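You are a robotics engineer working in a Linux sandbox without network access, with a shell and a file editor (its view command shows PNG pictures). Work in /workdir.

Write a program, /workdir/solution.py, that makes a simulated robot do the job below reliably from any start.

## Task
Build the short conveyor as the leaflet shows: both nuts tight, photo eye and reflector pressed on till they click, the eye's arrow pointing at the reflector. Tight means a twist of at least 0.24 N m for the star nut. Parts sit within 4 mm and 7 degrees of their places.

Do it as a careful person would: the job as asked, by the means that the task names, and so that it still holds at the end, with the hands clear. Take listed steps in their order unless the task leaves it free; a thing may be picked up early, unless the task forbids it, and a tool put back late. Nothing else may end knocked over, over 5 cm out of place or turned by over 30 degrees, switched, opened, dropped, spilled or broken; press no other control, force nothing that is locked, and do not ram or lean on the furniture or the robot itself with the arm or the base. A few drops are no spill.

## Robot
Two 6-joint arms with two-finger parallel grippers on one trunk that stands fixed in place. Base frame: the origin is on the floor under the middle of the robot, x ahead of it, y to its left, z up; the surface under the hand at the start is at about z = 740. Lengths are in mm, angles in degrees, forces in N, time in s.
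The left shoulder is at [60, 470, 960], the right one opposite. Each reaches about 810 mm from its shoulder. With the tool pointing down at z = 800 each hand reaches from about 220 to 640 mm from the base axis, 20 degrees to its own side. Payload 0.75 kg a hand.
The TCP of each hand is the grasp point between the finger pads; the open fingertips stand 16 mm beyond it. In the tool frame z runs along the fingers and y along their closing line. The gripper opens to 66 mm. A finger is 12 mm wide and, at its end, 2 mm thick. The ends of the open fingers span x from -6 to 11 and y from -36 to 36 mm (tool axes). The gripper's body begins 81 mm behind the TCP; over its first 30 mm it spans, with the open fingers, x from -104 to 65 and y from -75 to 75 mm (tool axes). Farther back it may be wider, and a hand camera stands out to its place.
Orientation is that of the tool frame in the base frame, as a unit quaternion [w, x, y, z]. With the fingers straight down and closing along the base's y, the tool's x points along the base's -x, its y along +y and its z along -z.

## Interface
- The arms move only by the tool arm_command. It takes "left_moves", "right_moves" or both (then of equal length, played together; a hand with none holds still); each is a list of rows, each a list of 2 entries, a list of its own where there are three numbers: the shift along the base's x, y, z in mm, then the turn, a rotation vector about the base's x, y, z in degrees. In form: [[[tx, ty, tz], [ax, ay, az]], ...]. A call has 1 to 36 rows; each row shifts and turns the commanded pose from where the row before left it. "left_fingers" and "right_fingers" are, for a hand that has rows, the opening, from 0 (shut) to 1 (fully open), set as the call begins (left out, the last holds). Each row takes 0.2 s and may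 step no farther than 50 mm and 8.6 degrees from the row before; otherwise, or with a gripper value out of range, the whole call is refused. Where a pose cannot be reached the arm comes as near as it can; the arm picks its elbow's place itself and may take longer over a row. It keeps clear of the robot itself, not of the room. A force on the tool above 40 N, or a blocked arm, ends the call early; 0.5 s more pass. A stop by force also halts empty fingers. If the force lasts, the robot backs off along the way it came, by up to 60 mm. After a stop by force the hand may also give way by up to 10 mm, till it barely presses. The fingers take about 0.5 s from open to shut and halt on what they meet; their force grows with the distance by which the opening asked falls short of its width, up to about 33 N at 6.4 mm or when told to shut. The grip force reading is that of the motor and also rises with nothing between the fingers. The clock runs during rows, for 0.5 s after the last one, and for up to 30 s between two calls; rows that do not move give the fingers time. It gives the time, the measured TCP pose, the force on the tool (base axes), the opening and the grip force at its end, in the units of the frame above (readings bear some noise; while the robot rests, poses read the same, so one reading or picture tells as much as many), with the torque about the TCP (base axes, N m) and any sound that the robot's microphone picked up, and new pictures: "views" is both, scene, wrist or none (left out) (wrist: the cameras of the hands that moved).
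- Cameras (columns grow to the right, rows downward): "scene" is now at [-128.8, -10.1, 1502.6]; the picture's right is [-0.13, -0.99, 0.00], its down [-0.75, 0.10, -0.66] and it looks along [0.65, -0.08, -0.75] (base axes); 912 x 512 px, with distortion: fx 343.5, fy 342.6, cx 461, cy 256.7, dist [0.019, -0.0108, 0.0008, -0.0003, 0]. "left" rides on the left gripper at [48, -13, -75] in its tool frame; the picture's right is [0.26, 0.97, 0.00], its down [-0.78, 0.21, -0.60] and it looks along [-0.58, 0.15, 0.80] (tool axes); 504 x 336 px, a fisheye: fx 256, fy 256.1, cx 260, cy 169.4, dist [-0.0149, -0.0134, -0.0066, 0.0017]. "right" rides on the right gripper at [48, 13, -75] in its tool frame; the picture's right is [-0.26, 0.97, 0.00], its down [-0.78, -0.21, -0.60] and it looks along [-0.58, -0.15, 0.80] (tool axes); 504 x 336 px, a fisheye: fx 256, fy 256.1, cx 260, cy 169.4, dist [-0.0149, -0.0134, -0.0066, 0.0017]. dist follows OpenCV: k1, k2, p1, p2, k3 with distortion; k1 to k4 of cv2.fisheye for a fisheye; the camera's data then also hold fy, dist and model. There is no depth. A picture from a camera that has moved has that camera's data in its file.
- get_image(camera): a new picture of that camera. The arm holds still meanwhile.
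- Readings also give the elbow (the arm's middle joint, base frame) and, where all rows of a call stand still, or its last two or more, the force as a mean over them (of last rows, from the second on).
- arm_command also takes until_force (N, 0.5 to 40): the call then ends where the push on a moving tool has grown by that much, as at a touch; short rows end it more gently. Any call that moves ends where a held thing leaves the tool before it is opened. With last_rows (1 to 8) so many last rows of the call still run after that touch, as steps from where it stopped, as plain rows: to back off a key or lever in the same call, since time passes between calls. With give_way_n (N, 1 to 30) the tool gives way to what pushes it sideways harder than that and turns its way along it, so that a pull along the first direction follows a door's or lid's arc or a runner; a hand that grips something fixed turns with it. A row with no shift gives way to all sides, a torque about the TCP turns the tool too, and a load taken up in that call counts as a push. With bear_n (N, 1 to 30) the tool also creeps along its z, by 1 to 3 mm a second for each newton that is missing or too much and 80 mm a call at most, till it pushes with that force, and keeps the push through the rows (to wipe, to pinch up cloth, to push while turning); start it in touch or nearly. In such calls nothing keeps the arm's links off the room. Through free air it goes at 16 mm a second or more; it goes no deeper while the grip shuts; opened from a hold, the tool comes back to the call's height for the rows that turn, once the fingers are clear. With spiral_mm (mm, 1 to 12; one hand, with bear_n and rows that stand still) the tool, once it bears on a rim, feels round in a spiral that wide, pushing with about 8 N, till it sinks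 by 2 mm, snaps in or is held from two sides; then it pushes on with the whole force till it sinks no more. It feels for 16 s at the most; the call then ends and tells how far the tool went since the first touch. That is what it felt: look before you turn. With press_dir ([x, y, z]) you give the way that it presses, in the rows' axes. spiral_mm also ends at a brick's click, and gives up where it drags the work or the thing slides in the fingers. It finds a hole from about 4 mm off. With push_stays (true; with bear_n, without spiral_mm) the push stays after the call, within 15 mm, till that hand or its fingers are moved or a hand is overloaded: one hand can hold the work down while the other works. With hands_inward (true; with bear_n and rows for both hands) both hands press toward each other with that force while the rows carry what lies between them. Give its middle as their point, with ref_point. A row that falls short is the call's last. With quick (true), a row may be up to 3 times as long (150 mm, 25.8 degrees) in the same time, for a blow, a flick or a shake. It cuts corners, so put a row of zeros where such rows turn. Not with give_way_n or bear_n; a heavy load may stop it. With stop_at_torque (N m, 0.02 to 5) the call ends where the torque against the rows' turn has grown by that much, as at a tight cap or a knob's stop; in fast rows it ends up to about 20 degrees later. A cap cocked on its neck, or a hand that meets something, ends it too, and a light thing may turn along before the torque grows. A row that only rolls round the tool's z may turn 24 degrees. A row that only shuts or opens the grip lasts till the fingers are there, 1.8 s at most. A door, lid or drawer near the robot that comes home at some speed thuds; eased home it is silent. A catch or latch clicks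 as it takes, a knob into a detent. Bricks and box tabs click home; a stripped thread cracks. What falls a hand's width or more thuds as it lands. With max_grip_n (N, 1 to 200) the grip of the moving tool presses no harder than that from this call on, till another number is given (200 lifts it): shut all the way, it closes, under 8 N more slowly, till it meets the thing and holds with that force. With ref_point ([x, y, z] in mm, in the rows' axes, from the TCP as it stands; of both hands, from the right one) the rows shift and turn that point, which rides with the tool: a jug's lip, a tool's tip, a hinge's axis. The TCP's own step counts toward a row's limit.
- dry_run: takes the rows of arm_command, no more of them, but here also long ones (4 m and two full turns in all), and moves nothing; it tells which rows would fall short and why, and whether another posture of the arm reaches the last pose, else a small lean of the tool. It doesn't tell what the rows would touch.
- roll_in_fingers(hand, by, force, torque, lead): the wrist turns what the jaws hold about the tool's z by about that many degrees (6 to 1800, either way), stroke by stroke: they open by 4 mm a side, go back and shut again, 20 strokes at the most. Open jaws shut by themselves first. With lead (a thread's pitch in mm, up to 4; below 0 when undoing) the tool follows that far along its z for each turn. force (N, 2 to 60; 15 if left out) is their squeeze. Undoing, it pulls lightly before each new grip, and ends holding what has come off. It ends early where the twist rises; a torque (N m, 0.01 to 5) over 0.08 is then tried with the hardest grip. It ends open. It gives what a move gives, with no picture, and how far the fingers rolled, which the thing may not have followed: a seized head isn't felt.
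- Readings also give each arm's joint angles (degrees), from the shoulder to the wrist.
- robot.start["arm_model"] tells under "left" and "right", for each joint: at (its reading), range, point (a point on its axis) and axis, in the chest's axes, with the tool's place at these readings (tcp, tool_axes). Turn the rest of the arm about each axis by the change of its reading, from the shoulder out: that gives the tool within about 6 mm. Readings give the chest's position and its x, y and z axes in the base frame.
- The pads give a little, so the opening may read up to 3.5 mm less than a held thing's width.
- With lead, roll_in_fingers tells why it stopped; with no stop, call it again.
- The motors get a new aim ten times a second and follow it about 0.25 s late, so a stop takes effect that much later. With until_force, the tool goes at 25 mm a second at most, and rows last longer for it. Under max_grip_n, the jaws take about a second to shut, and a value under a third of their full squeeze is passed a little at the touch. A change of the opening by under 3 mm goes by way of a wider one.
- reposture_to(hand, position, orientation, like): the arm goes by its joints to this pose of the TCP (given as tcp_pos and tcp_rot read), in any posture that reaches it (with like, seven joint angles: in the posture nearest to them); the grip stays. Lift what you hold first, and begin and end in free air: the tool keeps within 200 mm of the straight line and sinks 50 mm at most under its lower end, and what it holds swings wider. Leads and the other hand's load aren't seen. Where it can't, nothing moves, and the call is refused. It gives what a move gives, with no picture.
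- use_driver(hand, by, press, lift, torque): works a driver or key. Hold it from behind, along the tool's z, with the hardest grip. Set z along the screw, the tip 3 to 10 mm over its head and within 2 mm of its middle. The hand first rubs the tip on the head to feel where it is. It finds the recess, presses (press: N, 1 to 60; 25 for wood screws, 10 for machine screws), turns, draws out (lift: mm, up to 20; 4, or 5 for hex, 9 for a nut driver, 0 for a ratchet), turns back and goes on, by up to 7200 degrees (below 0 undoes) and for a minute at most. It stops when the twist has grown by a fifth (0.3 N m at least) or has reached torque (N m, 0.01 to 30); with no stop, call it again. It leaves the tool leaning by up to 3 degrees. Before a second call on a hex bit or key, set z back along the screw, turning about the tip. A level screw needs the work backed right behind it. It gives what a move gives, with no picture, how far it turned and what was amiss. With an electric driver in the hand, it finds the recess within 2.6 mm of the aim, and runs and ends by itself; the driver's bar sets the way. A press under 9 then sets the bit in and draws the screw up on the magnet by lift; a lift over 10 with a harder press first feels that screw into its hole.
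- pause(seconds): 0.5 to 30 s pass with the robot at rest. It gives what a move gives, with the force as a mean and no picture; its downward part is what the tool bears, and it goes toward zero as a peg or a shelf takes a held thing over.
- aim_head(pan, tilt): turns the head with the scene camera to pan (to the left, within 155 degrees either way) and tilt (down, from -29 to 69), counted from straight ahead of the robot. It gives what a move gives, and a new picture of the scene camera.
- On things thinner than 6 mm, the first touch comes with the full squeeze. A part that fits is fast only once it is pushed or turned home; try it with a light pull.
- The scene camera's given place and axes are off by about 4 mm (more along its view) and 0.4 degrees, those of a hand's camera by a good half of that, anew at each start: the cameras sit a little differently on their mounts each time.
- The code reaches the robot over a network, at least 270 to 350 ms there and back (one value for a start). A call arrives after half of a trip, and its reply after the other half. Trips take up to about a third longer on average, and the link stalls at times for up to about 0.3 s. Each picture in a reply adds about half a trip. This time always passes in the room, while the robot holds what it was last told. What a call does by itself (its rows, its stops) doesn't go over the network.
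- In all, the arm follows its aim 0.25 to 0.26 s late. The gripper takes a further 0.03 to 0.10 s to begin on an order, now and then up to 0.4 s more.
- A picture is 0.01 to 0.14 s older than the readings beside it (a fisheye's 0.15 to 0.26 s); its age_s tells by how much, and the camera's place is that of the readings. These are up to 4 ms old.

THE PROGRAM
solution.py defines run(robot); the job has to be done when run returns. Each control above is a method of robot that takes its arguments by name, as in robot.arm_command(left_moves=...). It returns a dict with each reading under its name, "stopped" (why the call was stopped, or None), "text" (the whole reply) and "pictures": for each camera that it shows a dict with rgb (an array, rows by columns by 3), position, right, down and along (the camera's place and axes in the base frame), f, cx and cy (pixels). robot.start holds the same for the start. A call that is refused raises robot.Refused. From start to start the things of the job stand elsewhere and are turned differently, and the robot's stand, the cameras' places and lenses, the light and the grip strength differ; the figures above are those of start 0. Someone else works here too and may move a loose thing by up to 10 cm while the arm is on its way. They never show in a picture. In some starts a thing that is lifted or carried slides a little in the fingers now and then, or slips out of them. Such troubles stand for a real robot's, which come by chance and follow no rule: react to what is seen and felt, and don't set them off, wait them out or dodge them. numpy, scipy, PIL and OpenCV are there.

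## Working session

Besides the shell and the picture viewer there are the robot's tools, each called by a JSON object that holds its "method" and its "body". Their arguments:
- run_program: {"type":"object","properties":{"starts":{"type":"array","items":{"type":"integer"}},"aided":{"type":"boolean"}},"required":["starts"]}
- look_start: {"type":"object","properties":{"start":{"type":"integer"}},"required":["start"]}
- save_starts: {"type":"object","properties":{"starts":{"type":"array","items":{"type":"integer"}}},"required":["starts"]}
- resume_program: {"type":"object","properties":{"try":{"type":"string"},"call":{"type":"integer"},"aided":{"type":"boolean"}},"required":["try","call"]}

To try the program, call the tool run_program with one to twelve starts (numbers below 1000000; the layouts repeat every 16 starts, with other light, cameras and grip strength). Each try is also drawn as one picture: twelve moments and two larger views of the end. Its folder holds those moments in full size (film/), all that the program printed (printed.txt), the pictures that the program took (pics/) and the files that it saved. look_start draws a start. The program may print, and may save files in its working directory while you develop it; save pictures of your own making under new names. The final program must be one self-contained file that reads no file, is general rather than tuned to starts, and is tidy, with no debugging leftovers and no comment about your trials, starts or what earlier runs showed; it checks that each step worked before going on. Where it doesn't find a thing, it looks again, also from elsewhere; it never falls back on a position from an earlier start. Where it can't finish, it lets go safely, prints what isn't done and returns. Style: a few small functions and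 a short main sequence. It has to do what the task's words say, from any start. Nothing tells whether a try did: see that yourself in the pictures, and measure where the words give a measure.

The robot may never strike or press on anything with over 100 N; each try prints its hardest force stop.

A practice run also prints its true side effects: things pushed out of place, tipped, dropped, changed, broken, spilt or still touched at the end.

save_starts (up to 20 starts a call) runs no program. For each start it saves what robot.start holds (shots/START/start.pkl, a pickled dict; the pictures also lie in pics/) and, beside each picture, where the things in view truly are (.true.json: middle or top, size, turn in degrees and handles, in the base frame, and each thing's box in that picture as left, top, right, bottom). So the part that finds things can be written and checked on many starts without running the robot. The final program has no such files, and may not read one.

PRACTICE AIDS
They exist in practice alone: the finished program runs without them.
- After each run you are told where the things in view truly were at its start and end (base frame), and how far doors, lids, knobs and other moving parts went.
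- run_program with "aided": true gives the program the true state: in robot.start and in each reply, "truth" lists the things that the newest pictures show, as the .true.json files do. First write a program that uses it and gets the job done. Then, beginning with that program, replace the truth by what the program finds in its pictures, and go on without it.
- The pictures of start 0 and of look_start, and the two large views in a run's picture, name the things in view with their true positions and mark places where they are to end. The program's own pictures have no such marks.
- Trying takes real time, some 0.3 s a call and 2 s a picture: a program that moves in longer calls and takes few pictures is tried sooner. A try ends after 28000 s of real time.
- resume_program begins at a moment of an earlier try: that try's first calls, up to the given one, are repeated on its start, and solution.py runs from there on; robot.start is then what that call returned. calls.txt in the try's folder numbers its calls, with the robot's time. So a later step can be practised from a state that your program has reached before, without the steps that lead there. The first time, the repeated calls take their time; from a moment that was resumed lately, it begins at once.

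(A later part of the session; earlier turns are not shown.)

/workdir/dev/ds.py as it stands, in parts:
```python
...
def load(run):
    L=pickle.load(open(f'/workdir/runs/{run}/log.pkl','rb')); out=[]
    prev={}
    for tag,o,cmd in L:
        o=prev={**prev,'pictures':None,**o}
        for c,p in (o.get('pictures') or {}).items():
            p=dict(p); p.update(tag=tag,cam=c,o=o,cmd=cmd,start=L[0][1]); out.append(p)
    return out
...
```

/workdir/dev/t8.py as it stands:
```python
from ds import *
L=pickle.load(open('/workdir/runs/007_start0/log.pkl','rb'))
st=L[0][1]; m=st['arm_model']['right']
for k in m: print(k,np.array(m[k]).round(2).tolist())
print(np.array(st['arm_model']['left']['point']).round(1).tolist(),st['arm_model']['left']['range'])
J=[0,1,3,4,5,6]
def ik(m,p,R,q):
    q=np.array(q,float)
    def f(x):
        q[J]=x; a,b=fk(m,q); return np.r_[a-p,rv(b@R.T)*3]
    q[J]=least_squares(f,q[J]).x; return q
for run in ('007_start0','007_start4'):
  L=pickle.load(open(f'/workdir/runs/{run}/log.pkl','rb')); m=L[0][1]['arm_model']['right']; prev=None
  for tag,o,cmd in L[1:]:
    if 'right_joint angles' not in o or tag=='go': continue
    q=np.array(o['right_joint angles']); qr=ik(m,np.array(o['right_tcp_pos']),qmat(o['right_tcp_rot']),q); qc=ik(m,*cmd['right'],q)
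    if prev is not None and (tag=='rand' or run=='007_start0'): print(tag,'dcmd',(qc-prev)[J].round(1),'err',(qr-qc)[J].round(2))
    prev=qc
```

```bash
cd /workdir/dev; sed -i 's/^for k in m: print.*/for k in m: print(k,m[k]) if k not in ("at","range","point","axis") else 0/' t8.py; python3 t8.py
```

```text
slides [False, False, False, False, False, False, False]
tcp [365.1, -203.7, 62.3]
tool_axes [[-1.0, -0.0027, 0.0097], [-0.0028, 1.0, -0.0057], [-0.0097, -0.0058, -0.9999]]
[[60.0, 470.0, -48.1], [60.0, 470.0, 0.0], [60.0, 470.0, 0.0], [168.4, 322.6, 245.1], [286.6, 161.7, 255.9], [345.8, 81.2, 261.3], [344.9, 82.4, 156.6]] [[-175.0, 175.0], [-104.0, 70.0], [0.0, 0.0], [2.0, 178.0], [-175.0, 175.0], [-105.0, 126.0], [-175.0, 175.0]]
tan dcmd [ 0.5  0.  -0.   0.   0.   0.5] err [-0.29 -0.56  1.01  0.34 -0.6  -0.47]
tan dcmd [ 0.5  0.  -0.   0.   0.   0.5] err [-0.22 -0.5   0.94  0.34 -0.6  -0.4 ]
tan dcmd [ 0.5  0.  -0.   0.   0.   0.5] err [-0.38 -0.59  1.11  0.34 -0.69 -0.56]
tan dcmd [ 0.5  0.  -0.   0.   0.   0.5] err [-0.33 -0.59  1.13  0.22 -0.66 -0.35]
tan dcmd [ 0.5  0.  -0.   0.   0.   0.5] err [-0.38 -0.56  1.07  0.22 -0.62 -0.39]
tan dcmd [-0.5 -0.   0.  -0.  -0.  -0.5] err [ 0.1  -0.52  1.    0.22 -0.59  0.09]
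tan dcmd [-0.5 -0.   0.  -0.  -0.  -0.5] err [ 0.03 -0.52  1.05  0.22 -0.63  0.01]
tan dcmd [-0.5 -0.   0.  -0.  -0.  -0.5] err [ 0.06 -0.53  1.03  0.34 -0.67 -0.12]
tan dcmd [-0.5 -0.   0.  -0.  -0.  -0.5] err [ 0.07 -0.46  0.94  0.34 -0.64 -0.11]
tan dcmd [-0.5 -0.   0.  -0.  -0.  -0.5] err [ 0.07 -0.47  0.98  0.34 -0.66  0.  ]
tan dcmd [-0.5  0.  -0.  -0.   0.  -0.5] err [ 0.06 -0.48  1.    0.34 -0.67 -0.01]
tan dcmd [-0.5  0.  -0.  -0.   0.  -0.5] err [ 0.17 -0.38  0.85  0.4  -0.51 -0.04]
tan dcmd [ 0.5 -0.   0.   0.  -0.   0.5] err [-0.25 -0.38  0.87  0.4  -0.53 -0.46]
tan dcmd [ 0.5 -0.   0.   0.  -0.   0.5] err [-0.21 -0.41  0.9   0.4  -0.54 -0.3 ]
tan dcmd [ 0.5  0.  -0.   0.   0.   0.5] err [-0.17 -0.41  0.95  0.28 -0.55 -0.32]
tan dcmd [ 0.5  0.  -0.   0.   0.   0.5] err [-0.09 -0.44  0.99  0.28 -0.55 -0.24]
rad dcmd [-0.   0.7 -1.2 -0.   0.5 -0. ] err [-0.12 -0.97  1.48  0.45 -0.72 -0.34]
rad dcmd [-0.   0.7 -1.2 -0.   0.5 -0. ] err [-0.09 -0.9   1.38  0.44 -0.69 -0.31]
rad dcmd [-0.   0.7 -1.3 -0.   0.5 -0. ] err [-0.09 -0.7   1.15  0.44 -0.67 -0.3 ]
rad dcmd [-0.   0.7 -1.3 -0.   0.5 -0. ] err [-0.09 -0.81  1.32  0.44 -0.73 -0.3 ]
rad dcmd [-0.   0.7 -1.3 -0.   0.6 -0. ] err [-0.1  -1.09  1.68  0.44 -0.81 -0.3 ]
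rad dcmd [ 0.  -0.7  1.3  0.  -0.6  0. ] err [-0.06 -0.28  0.59  0.45 -0.27 -0.27]
rad dcmd [ 0.  -0.7  1.3  0.  -0.5  0. ] err [-0.08  0.31  0.89  0.41 -0.5  -0.28]
rad dcmd [ 0.  -0.7  1.3  0.  -0.5  0. ] err [-0.15  1.05  0.61  0.43 -0.18 -0.36]
rad dcmd [ 0.  -0.7  1.2  0.  -0.5  0. ] err [-0.14  1.09  0.66  0.43 -0.26 -0.36]
rad dcmd [ 0.  -0.7  1.2  0.  -0.5  0. ] err [-0.17  1.15  0.5   0.43 -0.17 -0.39]
rad dcmd [ 0.  -0.7  1.2  0.  -0.5  0. ] err [-0.15  1.06  0.69  0.37 -0.38 -0.35]
rad dcmd [ 0.  -0.7  1.2  0.  -0.5  0. ] err [-0.18  1.08  0.71  0.38 -0.41 -0.38]
rad dcmd [-0.   0.7 -1.2 -0.   0.5 -0. ] err [-0.15  0.33  1.55  0.37 -0.76 -0.35]
rad dcmd [-0.   0.7 -1.2 -0.   0.5 -0. ] err [-0.12 -0.4   1.79  0.35 -1.04 -0.31]
rad dcmd [-0.   0.7 -1.2 -0.   0.5 -0. ] err [-0.12 -0.98  1.57  0.39 -0.64 -0.32]
rad dcmd [-0.   0.7 -1.2 -0.   0.5 -0. ] err [-0.05 -1.02  1.36  0.33 -0.5  -0.22]
up dcmd [-0.  -0.3 -0.3 -0.   0.6  0. ] err [-0.08 -0.67  1.28  0.34 -0.51 -0.25]
up dcmd [-0.  -0.3 -0.3 -0.   0.6  0. ] err [-0.1  -0.32  1.2   0.4  -0.42 -0.29]
up dcmd [-0.  -0.3 -0.3 -0.   0.6  0. ] err [-0.1  -0.11  1.54  0.35 -0.82 -0.27]
up dcmd [-0.  -0.3 -0.3 -0.   0.6  0. ] err [-0.12  0.27  1.38  0.41 -0.69 -0.31]
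up dcmd [-0.  -0.3 -0.3 -0.   0.6  0. ] err [-0.16  0.49  1.53  0.47 -0.7  -0.26]
up dcmd [ 0.   0.3  0.3  0.  -0.6 -0. ] err [-0.11  0.13  1.2   0.3  -0.32 -0.26]
up dcmd [ 0.   0.3  0.3  0.  -0.6 -0. ] err [-0.09 -0.12  0.76  0.4  -0.19 -0.27]
up dcmd [ 0.   0.3  0.3  0.  -0.6 -0. ] err [-0.09 -0.45  0.52  0.39 -0.13 -0.28]
up dcmd [ 0.   0.3  0.3  0.  -0.6 -0. ] err [-0.13 -0.75  0.5   0.43 -0.22 -0.34]
up dcmd [ 0.   0.3  0.3  0.  -0.6 -0. ] err [-0.14 -0.98  0.64  0.43 -0.38 -0.35]
up dcmd [ 0.   0.3  0.3  0.  -0.6 -0. ] err [-0.14 -0.88  0.44  0.43 -0.29 -0.36]
up dcmd [ 0.   0.3  0.3  0.  -0.6 -0. ] err [-0.19 -0.87  0.49  0.44 -0.34 -0.29]
up dcmd [-0.  -0.3 -0.3 -0.   0.6  0. ] err [-0.12 -0.52  0.77  0.33 -0.42 -0.18]
up dcmd [-0.  -0.3 -0.3 -0.   0.6  0. ] err [-0.16 -0.2   1.04  0.46 -0.54 -0.27]
up dcmd [-0.  -0.3 -0.3 -0.   0.6  0. ] err [-0.19  0.07  1.2   0.46 -0.71 -0.3 ]
up dcmd [-0.  -0.3 -0.3 -0.   0.6  0. ] err [-0.15  0.46  1.09  0.41 -0.58 -0.24]
yaw dcmd [ 0.   0.  -0.  -0.   0.  -1.5] err [-0.12  0.43  1.05  0.35 -0.61  0.03]
yaw dcmd [ 0.   0.  -0.  -0.   0.  -1.5] err [-0.14  0.38  1.06  0.33 -0.56  0.24]
yaw dcmd [ 0.   0.  -0.  -0.   0.  -1.5] err [-0.23  0.34  1.    0.7  -0.25 -0.38]
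yaw dcmd [-0.  -0.   0.   0.  -0.   1.5] err [-0.23  0.29  1.06  0.66 -0.37 -0.67]
yaw dcmd [-0.  -0.   0.   0.  -0.   1.5] err [-0.24  0.3   1.04  0.67 -0.36 -0.8 ]
yaw dcmd [-0.  -0.   0.   0.  -0.   1.5] err [-0.23  0.25  1.07  0.63 -0.46 -0.76]
yaw dcmd [-0.  -0.   0.   0.  -0.   1.5] err [-0.2   0.27  1.06  0.64 -0.47 -0.6 ]
yaw dcmd [-0.  -0.   0.   0.  -0.   1.5] err [-0.26  0.21  1.16  0.48 -0.57 -0.7 ]
yaw dcmd [ 0.   0.  -0.  -0.   0.  -1.5] err [-0.24  0.23  1.1   0.42 -0.63 -0.09]
yaw dcmd [ 0.   0.  -0.  -0.   0.  -1.5] err [-0.34  0.18  1.07  0.46 -0.44 -0.33]
yaw dcmd [ 0.   0.  -0.  -0.   0.  -1.5] err [-0.29  0.24  0.9   0.34 -0.27  0.21]
rand dcmd [-12.3  -3.2   8.5   0.   -5.3   7.9] err [ 0.58  1.44 -0.08  0.38 -0.12  0.12]
rand dcmd [ 11.3  14.6 -34.7  -0.   20.1 -45.7] err [-0.45 -0.38  0.49  0.99  0.34 -0.22]
rand dcmd [ 2.7 -6.6  8.5  0.  -1.9 60.9] err [-0.3   1.78  0.08  0.26 -0.29 -0.36]
rand dcmd [-21.  -10.6  19.1  -0.   -8.5 -34.8] err [-0.3   1.61 -0.65  0.62  0.79 -0.33]
rand dcmd [ 11.   10.4 -10.6  -0.    0.3  -8.8] err [-0.45 -1.02  0.95  0.85  0.01 -0.14]
rand dcmd [ -2.9 -26.1  35.3  -0.   -9.1 -20.8] err [-0.4   1.74 -1.68  1.29  1.65 -0.89]
rand dcmd [  1.5  14.4 -26.8  -0.   12.3 -25.2] err [-1.04  0.14 -1.12  1.26  1.82 -1.  ]
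rand dcmd [ 4.9  8.2 -8.6  0.   0.4 52.3] err [-0.58 -0.45  0.22  0.7   0.49 -0.84]
rand dcmd [ 6.6 -8.4 16.6  0.  -8.2 12.9] err [-0.64  1.28 -0.    0.67 -0.05 -0.9 ]
rand dcmd [ -0.4   9.2 -21.6  -0.   12.5  -4.2] err [-0.07 -0.56  0.99  0.63 -0.47 -0.05]
rand dcmd [-12.2  -9.   20.3  -0.  -11.3 -10.6] err [-0.21  1.66 -0.02  0.8  -0.05 -0.29]
rand dcmd [ 13.1  10.2 -11.2  -0.    0.9  -9.7] err [-0.52 -0.47  0.78  0.98  0.03 -0.55]
rand dcmd [  2.2 -10.    7.7   0.    2.3  32.9] err [-0.37  1.3   0.35  0.45 -0.56 -0.59]
rand dcmd [-23.3   4.    0.8  -0.   -4.8 -16.2] err [ 0.08 -0.93  1.03  0.63 -0.12 -0.07]
rand dcmd [18.9  4.8 -6.4  0.   1.6 26.7] err [-0.03 -0.45  0.69  0.25 -0.7  -0.21]
rand dcmd [-12.5 -10.9  20.7  -0.   -9.8 -54.7] err [-0.27  1.24 -0.25  1.27  0.58 -0.8 ]
rand dcmd [ 11.5   5.6 -11.1  -0.    5.5 -17.4] err [-0.61 -0.16 -0.15  1.12  1.02 -0.6 ]
rand dcmd [-13.6 -11.4  10.8  -0.    0.6 -12.4] err [-0.39  1.46 -1.26  1.25  1.86 -0.94]
rand dcmd [ 17.4  19.2 -29.    0.    9.9  57.6] err [-0.55 -0.88  1.46  0.75 -0.64 -0.92]
rand dcmd [ -1.    3.9 -13.8  -0.    9.9  -3.8] err [-0.14 -0.56  0.8   0.62 -0.24 -0.23]
rand dcmd [-11.9  -5.6  12.6   0.   -7.    8.2] err [-0.06  0.65  0.76  0.38 -0.1  -0.54]
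rand dcmd [  9.8  16.8 -38.4  -0.   21.6 -47.2] err [-0.45 -0.76  1.26  0.97 -0.06 -0.38]
rand dcmd [ 3.1 -5.7  6.9  0.  -1.2 61.2] err [-0.2   1.5   0.64  0.25 -0.52 -0.14]
rand dcmd [-20.2 -15.6  27.1  -0.  -11.5 -34. ] err [-0.15  1.08 -0.11  0.56  0.42 -0.44]
rand dcmd [ 10.4  12.7 -14.   -0.    1.3  -9.3] err [-0.57 -0.5   0.77  0.85 -0.09 -0.39]
rand dcmd [  0.3 -26.2  34.5  -0.   -8.3 -17.6] err [-0.77  1.38 -0.71  1.03  0.89 -1.06]
rand dcmd [ -0.9  14.3 -26.1  -0.   11.8 -27.6] err [-0.32  0.01 -0.51  1.04  1.22 -0.35]
rand dcmd [  4.3   9.3 -10.2   0.    0.9  51.6] err [-0.24 -0.68  0.9   0.9  -0.27 -0.46]
rand dcmd [ 7.5 -6.7 13.6  0.  -7.  13.8] err [-0.46  1.24  0.18  0.66 -0.01 -0.72]
rand dcmd [ -1.5   9.1 -21.5  -0.   12.5  -5.3] err [ 0.05 -0.64  0.83  0.71 -0.38 -0.27]
rand dcmd [-11.1 -11.9  24.9  -0.  -13.   -9.5] err [-0.02  1.64 -0.12  0.73  0.06 -0.57]
rand dcmd [ 12.2  13.2 -16.1  -0.    2.8 -10.6] err [-0.55 -0.37  0.37  0.86  0.15 -0.16]
rand dcmd [ 2.8 -9.4  6.8  0.   2.6 33.5] err [-0.44  1.42  0.43  0.54 -0.92 -0.8 ]
rand dcmd [-23.6  -1.4   9.6  -0.   -8.2 -16.5] err [-0.2   0.32 -0.03  0.8   0.28 -0.46]
rand dcmd [ 18.7   9.1 -13.5   0.    4.4  26.5] err [-0.13 -0.8   1.6   0.35 -0.96 -0.22]
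rand dcmd [-11.  -13.4  24.8  -0.  -11.3 -53.2] err [-0.29  1.57 -0.59  1.05  0.94 -0.73]
rand dcmd [ 10.7   7.9 -14.8  -0.    6.9 -18.2] err [-0.76 -0.16  0.11  1.27  0.82 -1.13]
rand dcmd [-12.5 -14.3  15.   -0.   -0.8 -11.3] err [-0.43  1.41 -0.77  1.16  1.14 -0.66]
rand dcmd [ 15.3  23.  -34.9   0.   12.   55.4] err [-0.27 -0.54  1.    0.75 -0.38 -0.63]
rand dcmd [ -1.3   2.8 -11.9  -0.    8.1  -4.1] err [-0.1  -1.04  1.97  0.77 -0.9  -0.11]
```

```bash
cd /workdir; grep -ho '"foot_top_z": \[[0-9.]*, 82[0-9.]*\]' shots/*/pics/*scene.true.json | sort | uniq -c
mkdir -p src; cat > src/a_geom.py <<'E'
"""Builds the short conveyor of the leaflet with two arms.

The scene camera finds the parts; the hand cameras fit edge models to them for grasping and fitting.
Lengths are in mm and angles in degrees; a pose is a 4 x 4 matrix in the base frame.
"""
import itertools

import cv2
import numpy as np
from scipy.optimize import least_squares
from scipy.spatial import ConvexHull
from scipy.spatial.transform import Rotation

BENCH = 740.0


# ---------------------------------------------------------------- poses

def pose(position=(0, 0, 0), rotation=np.eye(3)):
    matrix = np.eye(4)
    matrix[:3, :3], matrix[:3, 3] = rotation, position
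    return matrix


def shift(x=0.0, y=0.0, z=0.0):
    return pose((x, y, z))


def turn(x=0.0, y=0.0, z=0.0):
    return pose(rotation=cv2.Rodrigues(np.radians([x, y, z], dtype=float))[0])


def from_twist(six):
    return shift(*six[:3]) @ turn(*six[3:])


def twist(matrix):
    return np.r_[matrix[:3, 3], Rotation.from_matrix(matrix[:3, :3]).as_rotvec(degrees=True)]


def inv(matrix):
    return pose(-matrix[:3, :3].T @ matrix[:3, 3], matrix[:3, :3].T)


def apply(matrix, points):
    return np.asarray(points, float) @ matrix[:3, :3].T + matrix[:3, 3]


def step_between(a, b):
    """Shift and turn, in base axes, that lead from pose a to pose b."""
    return twist(pose(b[:3, 3] - a[:3, 3], b[:3, :3] @ a[:3, :3].T))


def stepped(a, six):
    return pose(a[:3, 3] + six[:3], (turn(*six[3:]) @ a)[:3, :3])


def on_bench(x, y, yaw):
    return shift(x, y, BENCH) @ turn(z=yaw)


def heading(vector):
    return np.degrees(np.arctan2(vector[1], vector[0]))


def wrap(angle):
    return (angle + 180) % 360 - 180


def unit(vectors):
    return vectors / (np.linalg.norm(vectors, axis=-1, keepdims=True) + 1e-9)


E
cat > src/d_arm.py <<'E'
# ---------------------------------------------------------------- arms

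JOINTS = [0, 1, 3, 4, 5, 6]
PLAY = np.array([0.18, 0.95, 0.35, 0.15, 0.2, 0.2])  # how far friction lets each joint trail its command
DOWN = turn(y=180)


class Arm:
    """Kinematics of one arm, with the joint and camera offsets that calibration finds."""

    def __init__(self, name, start):
        model, chest = start["arm_model"][name], np.array(start["chest position"])
        self.name = name
        self.at = np.array(model["at"])[JOINTS]
        self.axes = unit(np.array(model["axis"])[JOINTS])
        self.points = np.array(model["point"])[JOINTS] + chest
        self.home = pose(model["tcp"] + chest, Rotation.from_matrix(np.array(model["tool_axes"]).T).as_matrix())
        self.shoulder = self.points[1]
        self.offsets, self.slack = np.zeros(6), np.zeros(6)
        self.read(start)
        self.mount = inv(self.tool) @ camera_pose(start["pictures"][name])

    def read(self, reply):
        w, x, y, z = reply[self.name + "_tcp_rot"]
        tcp = pose(reply[self.name + "_tcp_pos"], Rotation.from_quat([x, y, z, w]).as_matrix())
        self.joints = self.inverse(tcp, np.array(reply[self.name + "_joint angles"])[JOINTS])
        self.width = reply[self.name + "_gripper_width"]

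    @property
    def tool(self):
        return self.forward(self.joints + self.offsets)

    def forward(self, joints, jacobian=False):
        moved, columns = np.eye(4), []
        for angle, axis, point in zip(joints - self.at, self.axes, self.points):
            columns.append((moved[:3, :3] @ axis, apply(moved, point)))
            moved = moved @ shift(*point) @ turn(*(axis * angle)) @ shift(*-point)
        tool = moved @ self.home
        if not jacobian:
            return tool
        return tool, np.array([np.r_[np.radians(np.cross(a, tool[:3, 3] - p)), a] for a, p in columns]).T

    def inverse(self, tool, guess=None):
        if guess is None:
            base = heading(tool[:3, 3] - 200 * tool[:3, 2] - self.shoulder)
            guess = np.array([base, 30, 70, 0, 80, wrap(base - heading(tool[:3, 1]) + 90)])
        joints = np.array(guess, float)
        for _ in range(25):
            now, jacobian = self.forward(joints, True)
            step = np.linalg.solve(jacobian.T @ jacobian + 1e-3 * np.eye(6), jacobian.T @ step_between(now, tool))
            joints += step * min(1, 20 / (np.abs(step).max() + 1e-9))
            if np.abs(step).max() < 0.002:
                break
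        return joints

    def stretch(self, tool):
        return np.linalg.norm(tool[:3, 3] - 200 * tool[:3, 2] - self.shoulder)

    def roll(self, tool):
        return wrap(heading(tool[:3, 3] - 200 * tool[:3, 2] - self.shoulder) - heading(tool[:3, 1]) + 90)

    def commands(self, goals, speed):
        """Commanded poses, one for each row, through the goals; each joint's command leads it by its play."""
        joints, slack = self.joints, self.slack
        path = [self.forward(joints + slack)]
        for goal in goals:
            aim = self.inverse(goal) - self.offsets
            lead = np.where(np.abs(aim - joints) > 0.06, PLAY * np.sign(aim - joints), slack)
            first, last = joints + slack, aim + lead
            a, b = path[-1][:3, 3], self.forward(last)[:3, 3]
            rows = int(np.ceil(max(np.linalg.norm(b - a) / speed, np.abs(last - first)[[0, 3, 4, 5]].sum() / 6, 1)))
            for t in np.arange(1, rows + 1) / rows:
                path.append(pose(a + t * (b - a), self.forward(first + t * (last - first))[:3, :3]))
            joints, slack = aim, lead
        return path


class Hands:
    """Sends moves to the robot and keeps the arms' readings."""

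    def __init__(self, robot):
        self.robot, self.reply = robot, robot.start
        self.left, self.right = self.arms = [Arm(name, robot.start) for name in ("left", "right")]

    def note(self, reply):
        self.reply = reply
        for arm in self.arms:
            arm.read(reply)
        return reply

    def send(self, paths, fingers=None, still=0, **options):
        """Plays a path of commanded poses for each arm; the options hold for the last call."""
        steps = {arm: [step_between(a, b) for a, b in zip(path, path[1:])] for arm, path in paths.items()}
        count = max(map(len, steps.values())) + still
        before = {arm: arm.joints for arm in paths}
        for first in range(0, count, 36):
            call = dict(options) if first + 36 >= count else {}
            for arm, rows in steps.items():
                rows = (rows + [np.zeros(6)] * count)[first:min(first + 36, count)]
                call[arm.name + "_moves"] = [[row[:3].tolist(), row[3:].tolist()] for row in rows]
                if fingers is not None:
                    call[arm.name + "_fingers"] = float(np.clip(fingers / 66, 0, 1))
            if self.note(self.robot.arm_command(**call))["stopped"]:
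                break
        for arm, path in paths.items():
            arm.slack = np.clip(arm.inverse(path[-1]) - arm.joints, -PLAY, PLAY)
        return self.reply

    def move(self, arm, *goals, speed=40, **options):
        return self.send({arm: arm.commands(goals, speed)}, **options)


E
cat > src/b_cam0.py <<'E'
def camera_pose(picture):
    axes = np.array([picture["right"], picture["down"], picture["along"]]).T
    return pose(picture["position"], Rotation.from_matrix(axes).as_matrix())


E
cat > dev/rec.py <<'E'

# ---- dev recorder
import pickle as _pk, time as _tm
np.set_printoptions(precision=1, suppress=True, linewidth=170)
class Rec:
    def __init__(s,robot):
        s.r=robot; s.start=robot.start; s.Refused=robot.Refused; s.f=open('log.pkl','wb'); s.n=0; s.tag=''; s.t=0
        s.put('start',{},robot.start)
    def put(s,name,kw,out):
        o=dict(out)
        o['pictures']={c:{**p,'rgb':cv2.imencode('.png',p['rgb'])[1]} for c,p in (out.get('pictures') or {}).items()}
        _pk.dump((s.n,s.tag,name,kw,o),s.f); s.f.flush(); s.t=out.get('time_s',s.t)
    def __getattr__(s,name):
        def call(**kw):
            out=getattr(s.r,name)(**kw); s.n+=1; s.put(name,kw,out); return out
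        return call
_L=[]
def log(*a):
    if not _L: _L.append(open('dev.txt','w'))
    print(*a,file=_L[0],flush=True)
E
cat > dev/x_collect.py <<'E'
def park(hands):
    hands.send({a:a.commands([shift(200,a.shoulder[1]*1.2,1050)@turn(z=np.sign(a.shoulder[1])*20)@DOWN],40) for a in hands.arms},fingers=66)
def run(robot):
    robot=Rec(robot); hands=Hands(robot); t0=_tm.time()
    park(hands); robot.tag='scene'
    o=hands.note(robot.aim_head(pan=0,tilt=50))
    t=[t for t in o['truth'] if 'frame' in t['name']][0]; c=np.array([*t['centre'][:2],BENCH+40])
    for arm in hands.arms:
        side=np.sign(arm.shoulder[1]); robot.tag='tour'
        for k,(dy,swing,lean,dist) in enumerate([(60,0,0,270),(40,50,10,230),(100,-45,5,210),(70,20,30,300),(130,-10,-12,190)]):
            aim=c+[-40,side*dy,0]; R=turn(z=heading(aim-arm.shoulder)+side*swing)@turn(y=-lean)@DOWN
            cam=R@arm.mount; look=cam[:3,:3]@unit(np.array([0,-.15,1]))
            goal=shift(*(aim-dist*look-cam[:3,3]))@R
            goal[2,3]=max(goal[2,3],870)
            while arm.stretch(goal)>560: goal=shift(*(5*unit((arm.shoulder-goal[:3,3])*[1,1,0])))@goal
            path=[goal] if k else [shift(z=80)@goal,goal]
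            hands.move(arm,*path,still=2,views='wrist')
            log(arm.name,k,goal[:3,3],arm.joints,'err',step_between(goal,arm.tool),hands.reply['stopped'])
        robot.tag='servo'
        for k in range(3):
            hands.move(arm,goal,still=1); log('  again',step_between(goal,arm.tool))
        rng=np.random.default_rng(0)
        for k in range(3):
            g=stepped(goal,rng.normal(0,1,6)*[3,3,3,1,1,1])
            for j in range(3):
                hands.move(arm,g,still=1); log('  small',j,step_between(g,arm.tool))
        hands.move(arm,shift(z=80)@goal); park(hands)
    print('real',_tm.time()-t0,'sim',robot.t)
E
cat src/a_geom.py src/b_cam0.py src/d_arm.py dev/rec.py dev/x_collect.py > solution.py
python3 - <<'E'
import pickle,numpy as np
exec(open('solution.py').read())
st=pickle.load(open('shots/0/start.pkl','rb')); print([k for k in st])
for n in ('left','right'):
    a=Arm(n,st); print(a.joints,a.at,twist(a.mount),a.roll(a.tool),a.inverse(a.tool),a.inverse(shift(400,0,800)@turn(z=100)@turn(y=-30)@DOWN),a.roll(shift(400,0,800)@turn(z=100)@turn(y=-30)@DOWN))
    c=a.mount; print(c[:3,:3].T.round(2))
E
```

```text
     22 "foot_top_z": [740.0, 824.0]
['stopped', 'text', 'time_s', 'left_tcp_pos', 'left_tcp_rot', 'left_wrist_force', 'left_moment', 'left_gripper_width', 'left_grip_force', 'left_joint angles', 'left_elbow', 'right_tcp_pos', 'right_tcp_rot', 'right_wrist_force', 'right_moment', 'right_gripper_width', 'right_grip_force', 'right_joint angles', 'right_elbow', 'chest position', 'chest axes', 'head pan, tilt', 'pictures', 'arm_model']
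[53.6 25.6 61.3  0.1 94.1 53.5] [53.7 25.5 61.4  0.  93.9 53.6] [ 47.2 -12.6 -74.2 -31.3 -24.1  72.3] -53.5276664114659 [53.6 25.6 61.3  0.1 94.1 53.5] [  57.8   75.3   15.5  -10.5  115.3 -203.1] -157.85246997106714
[[ 0.3  1.   0. ]
 [-0.8  0.2 -0.6]
 [-0.6  0.1  0.8]]
[41.1  9.5 85.   0.1 86.1 40.8] [41.   9.5 85.1  0.1 86.1 40.8] [ 48.2  12.5 -75.5 -25.8 -33.4 100.8] 40.848511232644285 [41.1  9.5 85.   0.1 86.1 40.8] [ 46.1  46.   74.5  34.   46.1 -75. ] -53.87948530025284
[[-0.3  1.  -0. ]
 [-0.8 -0.2 -0.6]
 [-0.6 -0.1  0.8]]
```

```bash
cd /workdir; python3 - <<'E'
s=open('src/d_arm.py').read()
s=s.replace("""            guess = np.array([base, 30, 70, 0, 80, wrap(base - heading(tool[:3, 1]) + 90)])
""","""            mirror = np.sign(self.axes[0, 2])
            guess = [mirror * base, 30, 70, 0, 80, mirror * (base - heading(tool[:3, 1]) + 90)]
""").replace("""                break
        return joints
""","""                break
        return wrap(joints)
""")
a=s.index("    def roll(self"); b=s.index("    def commands")
s=s[:a]+s[b:]
open('src/d_arm.py','w').write(s)
E
cat src/a_geom.py src/b_cam0.py src/d_arm.py dev/rec.py dev/x_collect.py > solution.py
python3 - <<'E'
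import pickle,numpy as np,time
exec(open('solution.py').read())
st=pickle.load(open('shots/0/start.pkl','rb'))
for n in ('left','right'):
    a=Arm(n,st); t=time.time()
    print(a.inverse(a.tool),[a.inverse(shift(400,0,800)@turn(z=y)@turn(y=-30)@DOWN) for y in (-100,0,100)],time.time()-t)
E
```

```text
[53.6 25.6 61.3  0.1 94.1 53.5] [array([ 46.1,  46. ,  74.5,  34. ,  46.1, -75. ]), array([ 62.9,  48.3,  70. , -34.1,  52.4,  81.9]), array([ 58. ,  77.6,  10. , -11. , 115.5, 155.4])] 0.03956460952758789
[41.1  9.5 85.   0.1 86.1 40.8] [array([ 58. ,  77.6,  10. , -11. , 115.5, 155.4]), array([ 62.9,  48.3,  70. , -34.2,  52.4,  81.9]), array([ 46.1,  46. ,  74.5,  34. ,  46.1, -75. ])] 0.038291215896606445
```

{"method": "run_program", "body": {"starts": [0,1,2,3,4,5,6,7,8,9,13,14], "aided": true}}

```text
start 0: the program ran to its end; ended at 116 s after 41 calls; force stops 0; side effects: none; picture: runs/008_start0/film.png
truly, at the start (base frame, mm): conveyor frame middle [544.0, -78.0, 782.0], turned -88.0 degrees; plain roller middle [366.0, 273.0, 769.0], turned -3.0 degrees; plain roller middle [526.0, 264.0, 769.0], turned -3.0 degrees; plain roller middle [606.0, 259.0, 769.0], turned -3.0 degrees; brake roller middle [446.0, 268.0, 769.0], turned -3.0 degrees; end stop middle [562.0, -453.0, 770.0], turned 79.0 degrees; guide bar middle [297.0, -46.0, 753.0], turned -89.0 degrees; guide bar middle [349.0, -111.0, 753.0], turned 90.0 degrees; star nut middle [473.0, -308.0, 750.0], turned -145.0 degrees; star nut middle [553.0, -305.0, 750.0], turned -129.0 degrees; photo eye middle [307.0, -379.0, 759.0], turned 30.0 degrees; reflector middle [318.0, -445.0, 762.0], turned 81.0 degrees; roller cradle middle [486.0, 266.0, 746.0], turned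 -93.0 degrees
truly, at the end (base frame, mm): conveyor frame middle [544.0, -78.0, 782.0], turned -88.0 degrees; plain roller middle [366.0, 273.0, 769.0], turned -3.0 degrees; plain roller middle [526.0, 264.0, 769.0], turned -3.0 degrees; plain roller middle [606.0, 259.0, 769.0], turned -3.0 degrees; brake roller middle [446.0, 268.0, 769.0], turned -3.0 degrees; end stop middle [562.0, -453.0, 770.0], turned 79.0 degrees; guide bar middle [297.0, -46.0, 753.0], turned -89.0 degrees; guide bar middle [349.0, -111.0, 753.0], turned 90.0 degrees; star nut middle [473.0, -308.0, 750.0], turned -145.0 degrees; star nut middle [553.0, -305.0, 750.0], turned -129.0 degrees; photo eye middle [307.0, -379.0, 759.0], turned 30.0 degrees; reflector middle [318.0, -445.0, 762.0], turned 81.0 degrees
real 115.75311160087585 sim 115.5

start 1: the program ran to its end; ended at 120 s after 42 calls; force stops 0; side effects: none; picture: runs/008_start1/film.png
truly, at the start (base frame, mm): conveyor frame middle [512.0, 47.0, 782.0], turned -88.0 degrees; plain roller middle [425.0, 383.0, 769.0], turned 4.0 degrees; plain roller middle [584.0, 396.0, 769.0], turned 4.0 degrees; plain roller middle [664.0, 402.0, 769.0], turned 4.0 degrees; brake roller middle [504.0, 390.0, 769.0], turned 4.0 degrees; end stop middle [653.0, -296.0, 770.0], turned 148.0 degrees; guide bar middle [302.0, 69.0, 753.0], turned -88.0 degrees; guide bar middle [351.0, 14.0, 753.0], turned -88.0 degrees; star nut middle [436.0, -217.0, 750.0], turned -5.0 degrees; star nut middle [525.0, -202.0, 750.0], turned -173.0 degrees; photo eye middle [304.0, -257.0, 759.0], turned -46.0 degrees; reflector middle [418.0, -281.0, 762.0], turned -67.0 degrees; roller cradle middle [544.0, 393.0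, 746.0], turned -86.0 degrees
truly, at the end (base frame, mm): conveyor frame middle [512.0, 47.0, 782.0], turned -88.0 degrees; plain roller middle [425.0, 383.0, 769.0], turned 4.0 degrees; plain roller middle [584.0, 396.0, 769.0], turned 4.0 degrees; plain roller middle [664.0, 402.0, 769.0], turned 4.0 degrees; brake roller middle [504.0, 390.0, 769.0], turned 4.0 degrees; end stop middle [653.0, -296.0, 770.0], turned 148.0 degrees; guide bar middle [302.0, 69.0, 753.0], turned -88.0 degrees; guide bar middle [351.0, 14.0, 753.0], turned -88.0 degrees; star nut middle [436.0, -217.0, 750.0], turned -5.0 degrees; star nut middle [525.0, -202.0, 750.0], turned -173.0 degrees; photo eye middle [304.0, -257.0, 759.0], turned -46.0 degrees; reflector middle [418.0, -281.0, 762.0], turned -67.0 degrees
real 118.39013481140137 sim 119.7

start 2: the program ran to its end; ended at 114 s after 41 calls; force stops 0; side effects: none; picture: runs/008_start2/film.png
truly, at the start (base frame, mm): conveyor frame middle [543.0, -73.0, 782.0], turned -95.0 degrees; plain roller middle [399.0, 222.0, 769.0], turned 14.0 degrees; plain roller middle [554.0, 260.0, 769.0], turned 14.0 degrees; plain roller middle [632.0, 279.0, 769.0], turned 14.0 degrees; brake roller middle [477.0, 241.0, 769.0], turned 14.0 degrees; end stop middle [616.0, -459.0, 770.0], turned 89.0 degrees; guide bar middle [301.0, -76.0, 753.0], turned -87.0 degrees; guide bar middle [364.0, -75.0, 753.0], turned -88.0 degrees; star nut middle [482.0, -345.0, 750.0], turned -123.0 degrees; star nut middle [387.0, -388.0, 750.0], turned -104.0 degrees; photo eye middle [353.0, -309.0, 759.0], turned -64.0 degrees; reflector middle [430.0, -522.0, 762.0], turned -19.0 degrees; roller cradle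 middle [515.0, 250.0, 746.0], turned -76.0 degrees
truly, at the end (base frame, mm): conveyor frame middle [543.0, -73.0, 782.0], turned -95.0 degrees; plain roller middle [399.0, 222.0, 769.0], turned 14.0 degrees; plain roller middle [554.0, 260.0, 769.0], turned 14.0 degrees; plain roller middle [632.0, 279.0, 769.0], turned 14.0 degrees; brake roller middle [477.0, 241.0, 769.0], turned 14.0 degrees; end stop middle [616.0, -459.0, 770.0], turned 89.0 degrees; guide bar middle [301.0, -76.0, 753.0], turned -87.0 degrees; guide bar middle [364.0, -75.0, 753.0], turned -88.0 degrees; star nut middle [482.0, -345.0, 750.0], turned -123.0 degrees; star nut middle [387.0, -388.0, 750.0], turned -104.0 degrees; photo eye middle [353.0, -309.0, 759.0], turned -64.0 degrees; reflector middle [430.0, -522.0, 762.0], turned -19.0 degrees
real 119.79277467727661 sim 113.9

start 3: the program ran to its end; ended at 119 s after 42 calls; force stops 0; side effects: none; picture: runs/008_start3/film.png
truly, at the start (base frame, mm): conveyor frame middle [527.0, 35.0, 782.0], turned -89.0 degrees; plain roller middle [400.0, 388.0, 769.0], turned -4.0 degrees; plain roller middle [560.0, 377.0, 769.0], turned -4.0 degrees; plain roller middle [640.0, 372.0, 769.0], turned -4.0 degrees; brake roller middle [480.0, 383.0, 769.0], turned -4.0 degrees; end stop middle [696.0, -314.0, 770.0], turned -136.0 degrees; guide bar middle [309.0, -37.0, 753.0], turned -87.0 degrees; guide bar middle [360.0, 14.0, 753.0], turned -91.0 degrees; star nut middle [368.0, -229.0, 750.0], turned 88.0 degrees; star nut middle [466.0, -290.0, 750.0], turned -156.0 degrees; photo eye middle [535.0, -234.0, 759.0], turned 68.0 degrees; reflector middle [357.0, -302.0, 762.0], turned 29.0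 degrees
truly, at the end (base frame, mm): conveyor frame middle [527.0, 35.0, 782.0], turned -89.0 degrees; plain roller middle [400.0, 388.0, 769.0], turned -4.0 degrees; plain roller middle [560.0, 377.0, 769.0], turned -4.0 degrees; plain roller middle [640.0, 372.0, 769.0], turned -4.0 degrees; brake roller middle [480.0, 383.0, 769.0], turned -4.0 degrees; end stop middle [696.0, -314.0, 770.0], turned -136.0 degrees; guide bar middle [309.0, -37.0, 753.0], turned -87.0 degrees; guide bar middle [360.0, 14.0, 753.0], turned -91.0 degrees; star nut middle [368.0, -229.0, 750.0], turned 88.0 degrees; star nut middle [466.0, -290.0, 750.0], turned -156.0 degrees; photo eye middle [535.0, -234.0, 759.0], turned 68.0 degrees; reflector middle [357.0, -302.0, 762.0], turned 29.0 degrees
real 120.35681390762329 sim 118.4

start 4: the program ran to its end; ended at 122 s after 42 calls; force stops 0; side effects: none; picture: runs/008_start4/film.png
truly, at the start (base frame, mm): conveyor frame middle [494.0, -22.0, 782.0], turned -90.0 degrees; plain roller middle [360.0, 280.0, 769.0], turned 20.0 degrees; plain roller middle [510.0, 333.0, 769.0], turned 20.0 degrees; plain roller middle [586.0, 360.0, 769.0], turned 20.0 degrees; brake roller middle [435.0, 307.0, 769.0], turned 20.0 degrees; end stop middle [532.0, -348.0, 770.0], turned 21.0 degrees; guide bar middle [268.0, -59.0, 753.0], turned -90.0 degrees; guide bar middle [341.0, -12.0, 753.0], turned -86.0 degrees; star nut middle [443.0, -274.0, 750.0], turned 67.0 degrees; star nut middle [448.0, -331.0, 750.0], turned -24.0 degrees; photo eye middle [381.0, -343.0, 759.0], turned 70.0 degrees; reflector middle [360.0, -448.0, 762.0], turned -3.0 degrees
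truly, at the end (base frame, mm): conveyor frame middle [494.0, -22.0, 782.0], turned -90.0 degrees; plain roller middle [360.0, 280.0, 769.0], turned 20.0 degrees; plain roller middle [510.0, 333.0, 769.0], turned 20.0 degrees; plain roller middle [586.0, 360.0, 769.0], turned 20.0 degrees; brake roller middle [435.0, 307.0, 769.0], turned 20.0 degrees; end stop middle [532.0, -348.0, 770.0], turned 21.0 degrees; guide bar middle [268.0, -59.0, 753.0], turned -90.0 degrees; guide bar middle [341.0, -12.0, 753.0], turned -86.0 degrees; star nut middle [443.0, -274.0, 750.0], turned 67.0 degrees; star nut middle [448.0, -331.0, 750.0], turned -24.0 degrees; photo eye middle [381.0, -343.0, 759.0], turned 70.0 degrees; reflector middle [360.0, -448.0, 762.0], turned -3.0 degrees
real 114.78539395332336 sim 121.3

start 5: the program ran to its end; ended at 120 s after 42 calls; force stops 0; side effects: none; picture: runs/008_start5/film.png
truly, at the start (base frame, mm): conveyor frame middle [544.0, 3.0, 782.0], turned -99.0 degrees; plain roller middle [402.0, 440.0, 769.0], turned -26.0 degrees; plain roller middle [546.0, 369.0, 769.0], turned -26.0 degrees; plain roller middle [618.0, 334.0, 769.0], turned -26.0 degrees; brake roller middle [474.0, 404.0, 769.0], turned -26.0 degrees; end stop middle [512.0, -344.0, 770.0], turned -41.0 degrees; guide bar middle [305.0, 191.0, 753.0], turned 87.0 degrees; guide bar middle [364.0, 34.0, 753.0], turned 92.0 degrees; star nut middle [317.0, -200.0, 750.0], turned -91.0 degrees; star nut middle [368.0, -199.0, 750.0], turned 171.0 degrees; photo eye middle [350.0, -288.0, 759.0], turned 16.0 degrees; reflector middle [386.0, -437.0, 762.0], turned -155.0 degrees; roller cradle middle [510.0, 387.0, 746.0],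 turned -116.0 degrees
truly, at the end (base frame, mm): conveyor frame middle [544.0, 3.0, 782.0], turned -99.0 degrees; plain roller middle [402.0, 440.0, 769.0], turned -26.0 degrees; plain roller middle [546.0, 369.0, 769.0], turned -26.0 degrees; plain roller middle [618.0, 334.0, 769.0], turned -26.0 degrees; brake roller middle [474.0, 404.0, 769.0], turned -26.0 degrees; end stop middle [512.0, -344.0, 770.0], turned -41.0 degrees; guide bar middle [305.0, 191.0, 753.0], turned 87.0 degrees; guide bar middle [364.0, 34.0, 753.0], turned 92.0 degrees; star nut middle [317.0, -200.0, 750.0], turned -91.0 degrees; star nut middle [368.0, -199.0, 750.0], turned 171.0 degrees; photo eye middle [350.0, -288.0, 759.0], turned 16.0 degrees; reflector middle [386.0, -437.0, 762.0], turned -155.0 degrees
real 119.03258848190308 sim 119.8

start 6: the program ran to its end; ended at 120 s after 42 calls; force stops 0; side effects: none; picture: runs/008_start6/film.png
truly, at the start (base frame, mm): conveyor frame middle [470.0, 30.0, 782.0], turned -90.0 degrees; plain roller middle [317.0, 381.0, 769.0], turned -8.0 degrees; plain roller middle [476.0, 357.0, 769.0], turned -8.0 degrees; plain roller middle [555.0, 346.0, 769.0], turned -8.0 degrees; brake roller middle [396.0, 369.0, 769.0], turned -8.0 degrees; end stop middle [642.0, -82.0, 770.0], turned -174.0 degrees; guide bar middle [273.0, -68.0, 753.0], turned 91.0 degrees; guide bar middle [317.0, 11.0, 753.0], turned -90.0 degrees; star nut middle [469.0, -221.0, 750.0], turned -160.0 degrees; star nut middle [512.0, -335.0, 750.0], turned -105.0 degrees; photo eye middle [350.0, -224.0, 759.0], turned 155.0 degrees; reflector middle [368.0, -348.0, 762.0], turned 6.0 degrees; roller cradle middle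 [436.0, 363.0, 746.0], turned -98.0 degrees
truly, at the end (base frame, mm): conveyor frame middle [470.0, 30.0, 782.0], turned -90.0 degrees; plain roller middle [317.0, 381.0, 769.0], turned -8.0 degrees; plain roller middle [476.0, 357.0, 769.0], turned -8.0 degrees; plain roller middle [555.0, 346.0, 769.0], turned -8.0 degrees; brake roller middle [396.0, 369.0, 769.0], turned -8.0 degrees; end stop middle [642.0, -82.0, 770.0], turned -174.0 degrees; guide bar middle [273.0, -68.0, 753.0], turned 91.0 degrees; guide bar middle [317.0, 11.0, 753.0], turned -90.0 degrees; star nut middle [469.0, -221.0, 750.0], turned -160.0 degrees; star nut middle [512.0, -335.0, 750.0], turned -105.0 degrees; photo eye middle [350.0, -224.0, 759.0], turned 155.0 degrees; reflector middle [368.0, -348.0, 762.0], turned 6.0 degrees; roller cradle middle [436.0, 363.0, 746.0], turned -98.0 degrees
real 114.92588305473328 sim 119.7

start 7: the program ran to its end; ended at 116 s after 42 calls; force stops 0; side effects: none; picture: runs/008_start7/film.png
truly, at the start (base frame, mm): conveyor frame middle [542.0, 4.0, 782.0], turned -87.0 degrees; plain roller middle [454.0, 292.0, 769.0], turned 8.0 degrees; plain roller middle [612.0, 315.0, 769.0], turned 8.0 degrees; plain roller middle [691.0, 326.0, 769.0], turned 8.0 degrees; brake roller middle [533.0, 303.0, 769.0], turned 8.0 degrees; end stop middle [551.0, -223.0, 770.0], turned -91.0 degrees; guide bar middle [306.0, -33.0, 753.0], turned -84.0 degrees; guide bar middle [388.0, -16.0, 753.0], turned -89.0 degrees; star nut middle [597.0, -318.0, 750.0], turned 123.0 degrees; star nut middle [532.0, -323.0, 750.0], turned 113.0 degrees; photo eye middle [347.0, -310.0, 759.0], turned -107.0 degrees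; reflector middle [359.0, -405.0, 762.0], turned -35.0 degrees
truly, at the end (base frame, mm): conveyor frame middle [542.0, 4.0, 782.0], turned -87.0 degrees; plain roller middle [454.0, 292.0, 769.0], turned 8.0 degrees; plain roller middle [612.0, 315.0, 769.0], turned 8.0 degrees; plain roller middle [691.0, 326.0, 769.0], turned 8.0 degrees; brake roller middle [533.0, 303.0, 769.0], turned 8.0 degrees; end stop middle [551.0, -223.0, 770.0], turned -91.0 degrees; guide bar middle [306.0, -33.0, 753.0], turned -84.0 degrees; guide bar middle [388.0, -16.0, 753.0], turned -89.0 degrees; star nut middle [597.0, -318.0, 750.0], turned 123.0 degrees; star nut middle [532.0, -323.0, 750.0], turned 113.0 degrees; photo eye middle [347.0, -310.0, 759.0], turned -107.0 degrees; reflector middle [359.0, -405.0, 762.0], turned -35.0 degrees
real 114.10063552856445 sim 115.5

start 8: the program ran to its end; ended at 117 s after 41 calls; force stops 0; side effects: none; picture: runs/008_start8/film.png
truly, at the start (base frame, mm): conveyor frame middle [547.0, 82.0, 782.0], turned -87.0 degrees; plain roller middle [351.0, 382.0, 769.0], turned 7.0 degrees; plain roller middle [510.0, 400.0, 769.0], turned 7.0 degrees; plain roller middle [590.0, 409.0, 769.0], turned 7.0 degrees; brake roller middle [431.0, 391.0, 769.0], turned 7.0 degrees; end stop middle [507.0, -248.0, 770.0], turned -178.0 degrees; guide bar middle [303.0, 48.0, 753.0], turned -88.0 degrees; guide bar middle [356.0, 63.0, 753.0], turned -94.0 degrees; star nut middle [560.0, -210.0, 750.0], turned 127.0 degrees; star nut middle [452.0, -298.0, 750.0], turned -86.0 degrees; photo eye middle [373.0, -176.0, 759.0], turned 150.0 degrees; reflector middle [420.0, -366.0, 762.0], turned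 -73.0 degrees; roller cradle middle [471.0, 395.0, 746.0], turned -83.0 degrees
truly, at the end (base frame, mm): conveyor frame middle [547.0, 82.0, 782.0], turned -87.0 degrees; plain roller middle [351.0, 382.0, 769.0], turned 7.0 degrees; plain roller middle [510.0, 400.0, 769.0], turned 7.0 degrees; plain roller middle [590.0, 409.0, 769.0], turned 7.0 degrees; brake roller middle [431.0, 391.0, 769.0], turned 7.0 degrees; end stop middle [507.0, -248.0, 770.0], turned -178.0 degrees; guide bar middle [303.0, 48.0, 753.0], turned -88.0 degrees; guide bar middle [356.0, 63.0, 753.0], turned -94.0 degrees; star nut middle [560.0, -210.0, 750.0], turned 127.0 degrees; star nut middle [452.0, -298.0, 750.0], turned -86.0 degrees; photo eye middle [373.0, -176.0, 759.0], turned 150.0 degrees; reflector middle [420.0, -366.0, 762.0], turned -73.0 degrees; roller cradle middle [471.0, 395.0, 746.0], turned -83.0 degrees
real 112.83037900924683 sim 116.9

start 9: the program ran to its end; ended at 119 s after 42 calls; force stops 0; side effects: none; picture: runs/008_start9/film.png
truly, at the start (base frame, mm): conveyor frame middle [529.0, -42.0, 782.0], turned -88.0 degrees; plain roller middle [439.0, 249.0, 769.0], turned 15.0 degrees; plain roller middle [593.0, 292.0, 769.0], turned 15.0 degrees; plain roller middle [671.0, 313.0, 769.0], turned 15.0 degrees; brake roller middle [516.0, 270.0, 769.0], turned 15.0 degrees; end stop middle [559.0, -389.0, 770.0], turned 163.0 degrees; guide bar middle [314.0, -76.0, 753.0], turned -90.0 degrees; guide bar middle [371.0, -78.0, 753.0], turned -89.0 degrees; star nut middle [467.0, -297.0, 750.0], turned -167.0 degrees; star nut middle [415.0, -495.0, 750.0], turned -130.0 degrees; photo eye middle [357.0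, -314.0, 759.0], turned -148.0 degrees; reflector middle [311.0, -389.0, 762.0], turned 20.0 degrees
truly, at the end (base frame, mm): conveyor frame middle [529.0, -42.0, 782.0], turned -88.0 degrees; plain roller middle [439.0, 249.0, 769.0], turned 15.0 degrees; plain roller middle [593.0, 292.0, 769.0], turned 15.0 degrees; plain roller middle [671.0, 313.0, 769.0], turned 15.0 degrees; brake roller middle [516.0, 270.0, 769.0], turned 15.0 degrees; end stop middle [559.0, -389.0, 770.0], turned 163.0 degrees; guide bar middle [314.0, -76.0, 753.0], turned -90.0 degrees; guide bar middle [371.0, -78.0, 753.0], turned -89.0 degrees; star nut middle [467.0, -297.0, 750.0], turned -167.0 degrees; star nut middle [415.0, -495.0, 750.0], turned -130.0 degrees; photo eye middle [357.0, -314.0, 759.0], turned -148.0 degrees; reflector middle [311.0, -389.0, 762.0], turned 20.0 degrees
real 117.29733991622925 sim 118.6

start 13: the program ran to its end; ended at 115 s after 41 calls; force stops 0; side effects: none; picture: runs/008_start13/film.png
truly, at the start (base frame, mm): conveyor frame middle [524.0, 110.0, 782.0], turned -93.0 degrees; plain roller middle [444.0, 402.0, 769.0], turned 8.0 degrees; plain roller middle [602.0, 425.0, 769.0], turned 8.0 degrees; plain roller middle [681.0, 437.0, 769.0], turned 8.0 degrees; brake roller middle [523.0, 413.0, 769.0], turned 8.0 degrees; end stop middle [392.0, -347.0, 770.0], turned -166.0 degrees; guide bar middle [291.0, 147.0, 753.0], turned 93.0 degrees; guide bar middle [352.0, 132.0, 753.0], turned -85.0 degrees; star nut middle [625.0, -158.0, 750.0], turned -126.0 degrees; star nut middle [616.0, -286.0, 750.0], turned 131.0 degrees; photo eye middle [326.0, -97.0, 759.0], turned -76.0 degrees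; reflector middle [320.0, -160.0, 762.0], turned -170.0 degrees; roller cradle middle [562.0, 419.0, 746.0], turned -82.0 degrees
truly, at the end (base frame, mm): conveyor frame middle [524.0, 110.0, 782.0], turned -93.0 degrees; plain roller middle [444.0, 402.0, 769.0], turned 8.0 degrees; plain roller middle [602.0, 425.0, 769.0], turned 8.0 degrees; plain roller middle [681.0, 437.0, 769.0], turned 8.0 degrees; brake roller middle [523.0, 413.0, 769.0], turned 8.0 degrees; end stop middle [392.0, -347.0, 770.0], turned -166.0 degrees; guide bar middle [291.0, 147.0, 753.0], turned 93.0 degrees; guide bar middle [352.0, 132.0, 753.0], turned -85.0 degrees; star nut middle [625.0, -158.0, 750.0], turned -126.0 degrees; star nut middle [616.0, -286.0, 750.0], turned 131.0 degrees; photo eye middle [326.0, -97.0, 759.0], turned -76.0 degrees; reflector middle [320.0, -160.0, 762.0], turned -170.0 degrees
real 116.82958340644836 sim 114.4

start 14: the program ran to its end; ended at 115 s after 41 calls; force stops 0; side effects: none; picture: runs/008_start14/film.png
truly, at the start (base frame, mm): conveyor frame middle [624.0, -51.0, 782.0], turned 88.0 degrees; plain roller middle [472.0, 258.0, 769.0], turned 11.0 degrees; plain roller middle [629.0, 289.0, 769.0], turned 11.0 degrees; plain roller middle [708.0, 305.0, 769.0], turned 11.0 degrees; brake roller middle [551.0, 273.0, 769.0], turned 11.0 degrees; end stop middle [790.0, -355.0, 770.0], turned 62.0 degrees; guide bar middle [412.0, -62.0, 753.0], turned -84.0 degrees; guide bar middle [467.0, -76.0, 753.0], turned -90.0 degrees; star nut middle [514.0, -311.0, 750.0], turned -115.0 degrees; star nut middle [572.0, -349.0, 750.0], turned 81.0 degrees; photo eye middle [451.0, -297.0, 759.0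], turned -116.0 degrees; reflector middle [496.0, -492.0, 762.0], turned -144.0 degrees; roller cradle middle [590.0, 281.0, 746.0], turned -79.0 degrees
truly, at the end (base frame, mm): conveyor frame middle [624.0, -51.0, 782.0], turned 88.0 degrees; plain roller middle [472.0, 258.0, 769.0], turned 11.0 degrees; plain roller middle [629.0, 289.0, 769.0], turned 11.0 degrees; plain roller middle [708.0, 305.0, 769.0], turned 11.0 degrees; brake roller middle [551.0, 273.0, 769.0], turned 11.0 degrees; end stop middle [790.0, -355.0, 770.0], turned 62.0 degrees; guide bar middle [412.0, -62.0, 753.0], turned -84.0 degrees; guide bar middle [467.0, -76.0, 753.0], turned -90.0 degrees; star nut middle [514.0, -311.0, 750.0], turned -115.0 degrees; star nut middle [572.0, -349.0, 750.0], turned 81.0 degrees; photo eye middle [451.0, -297.0, 759.0], turned -116.0 degrees; reflector middle [496.0, -492.0, 762.0], turned -144.0 degrees
real 114.52664351463318 sim 114.6
```

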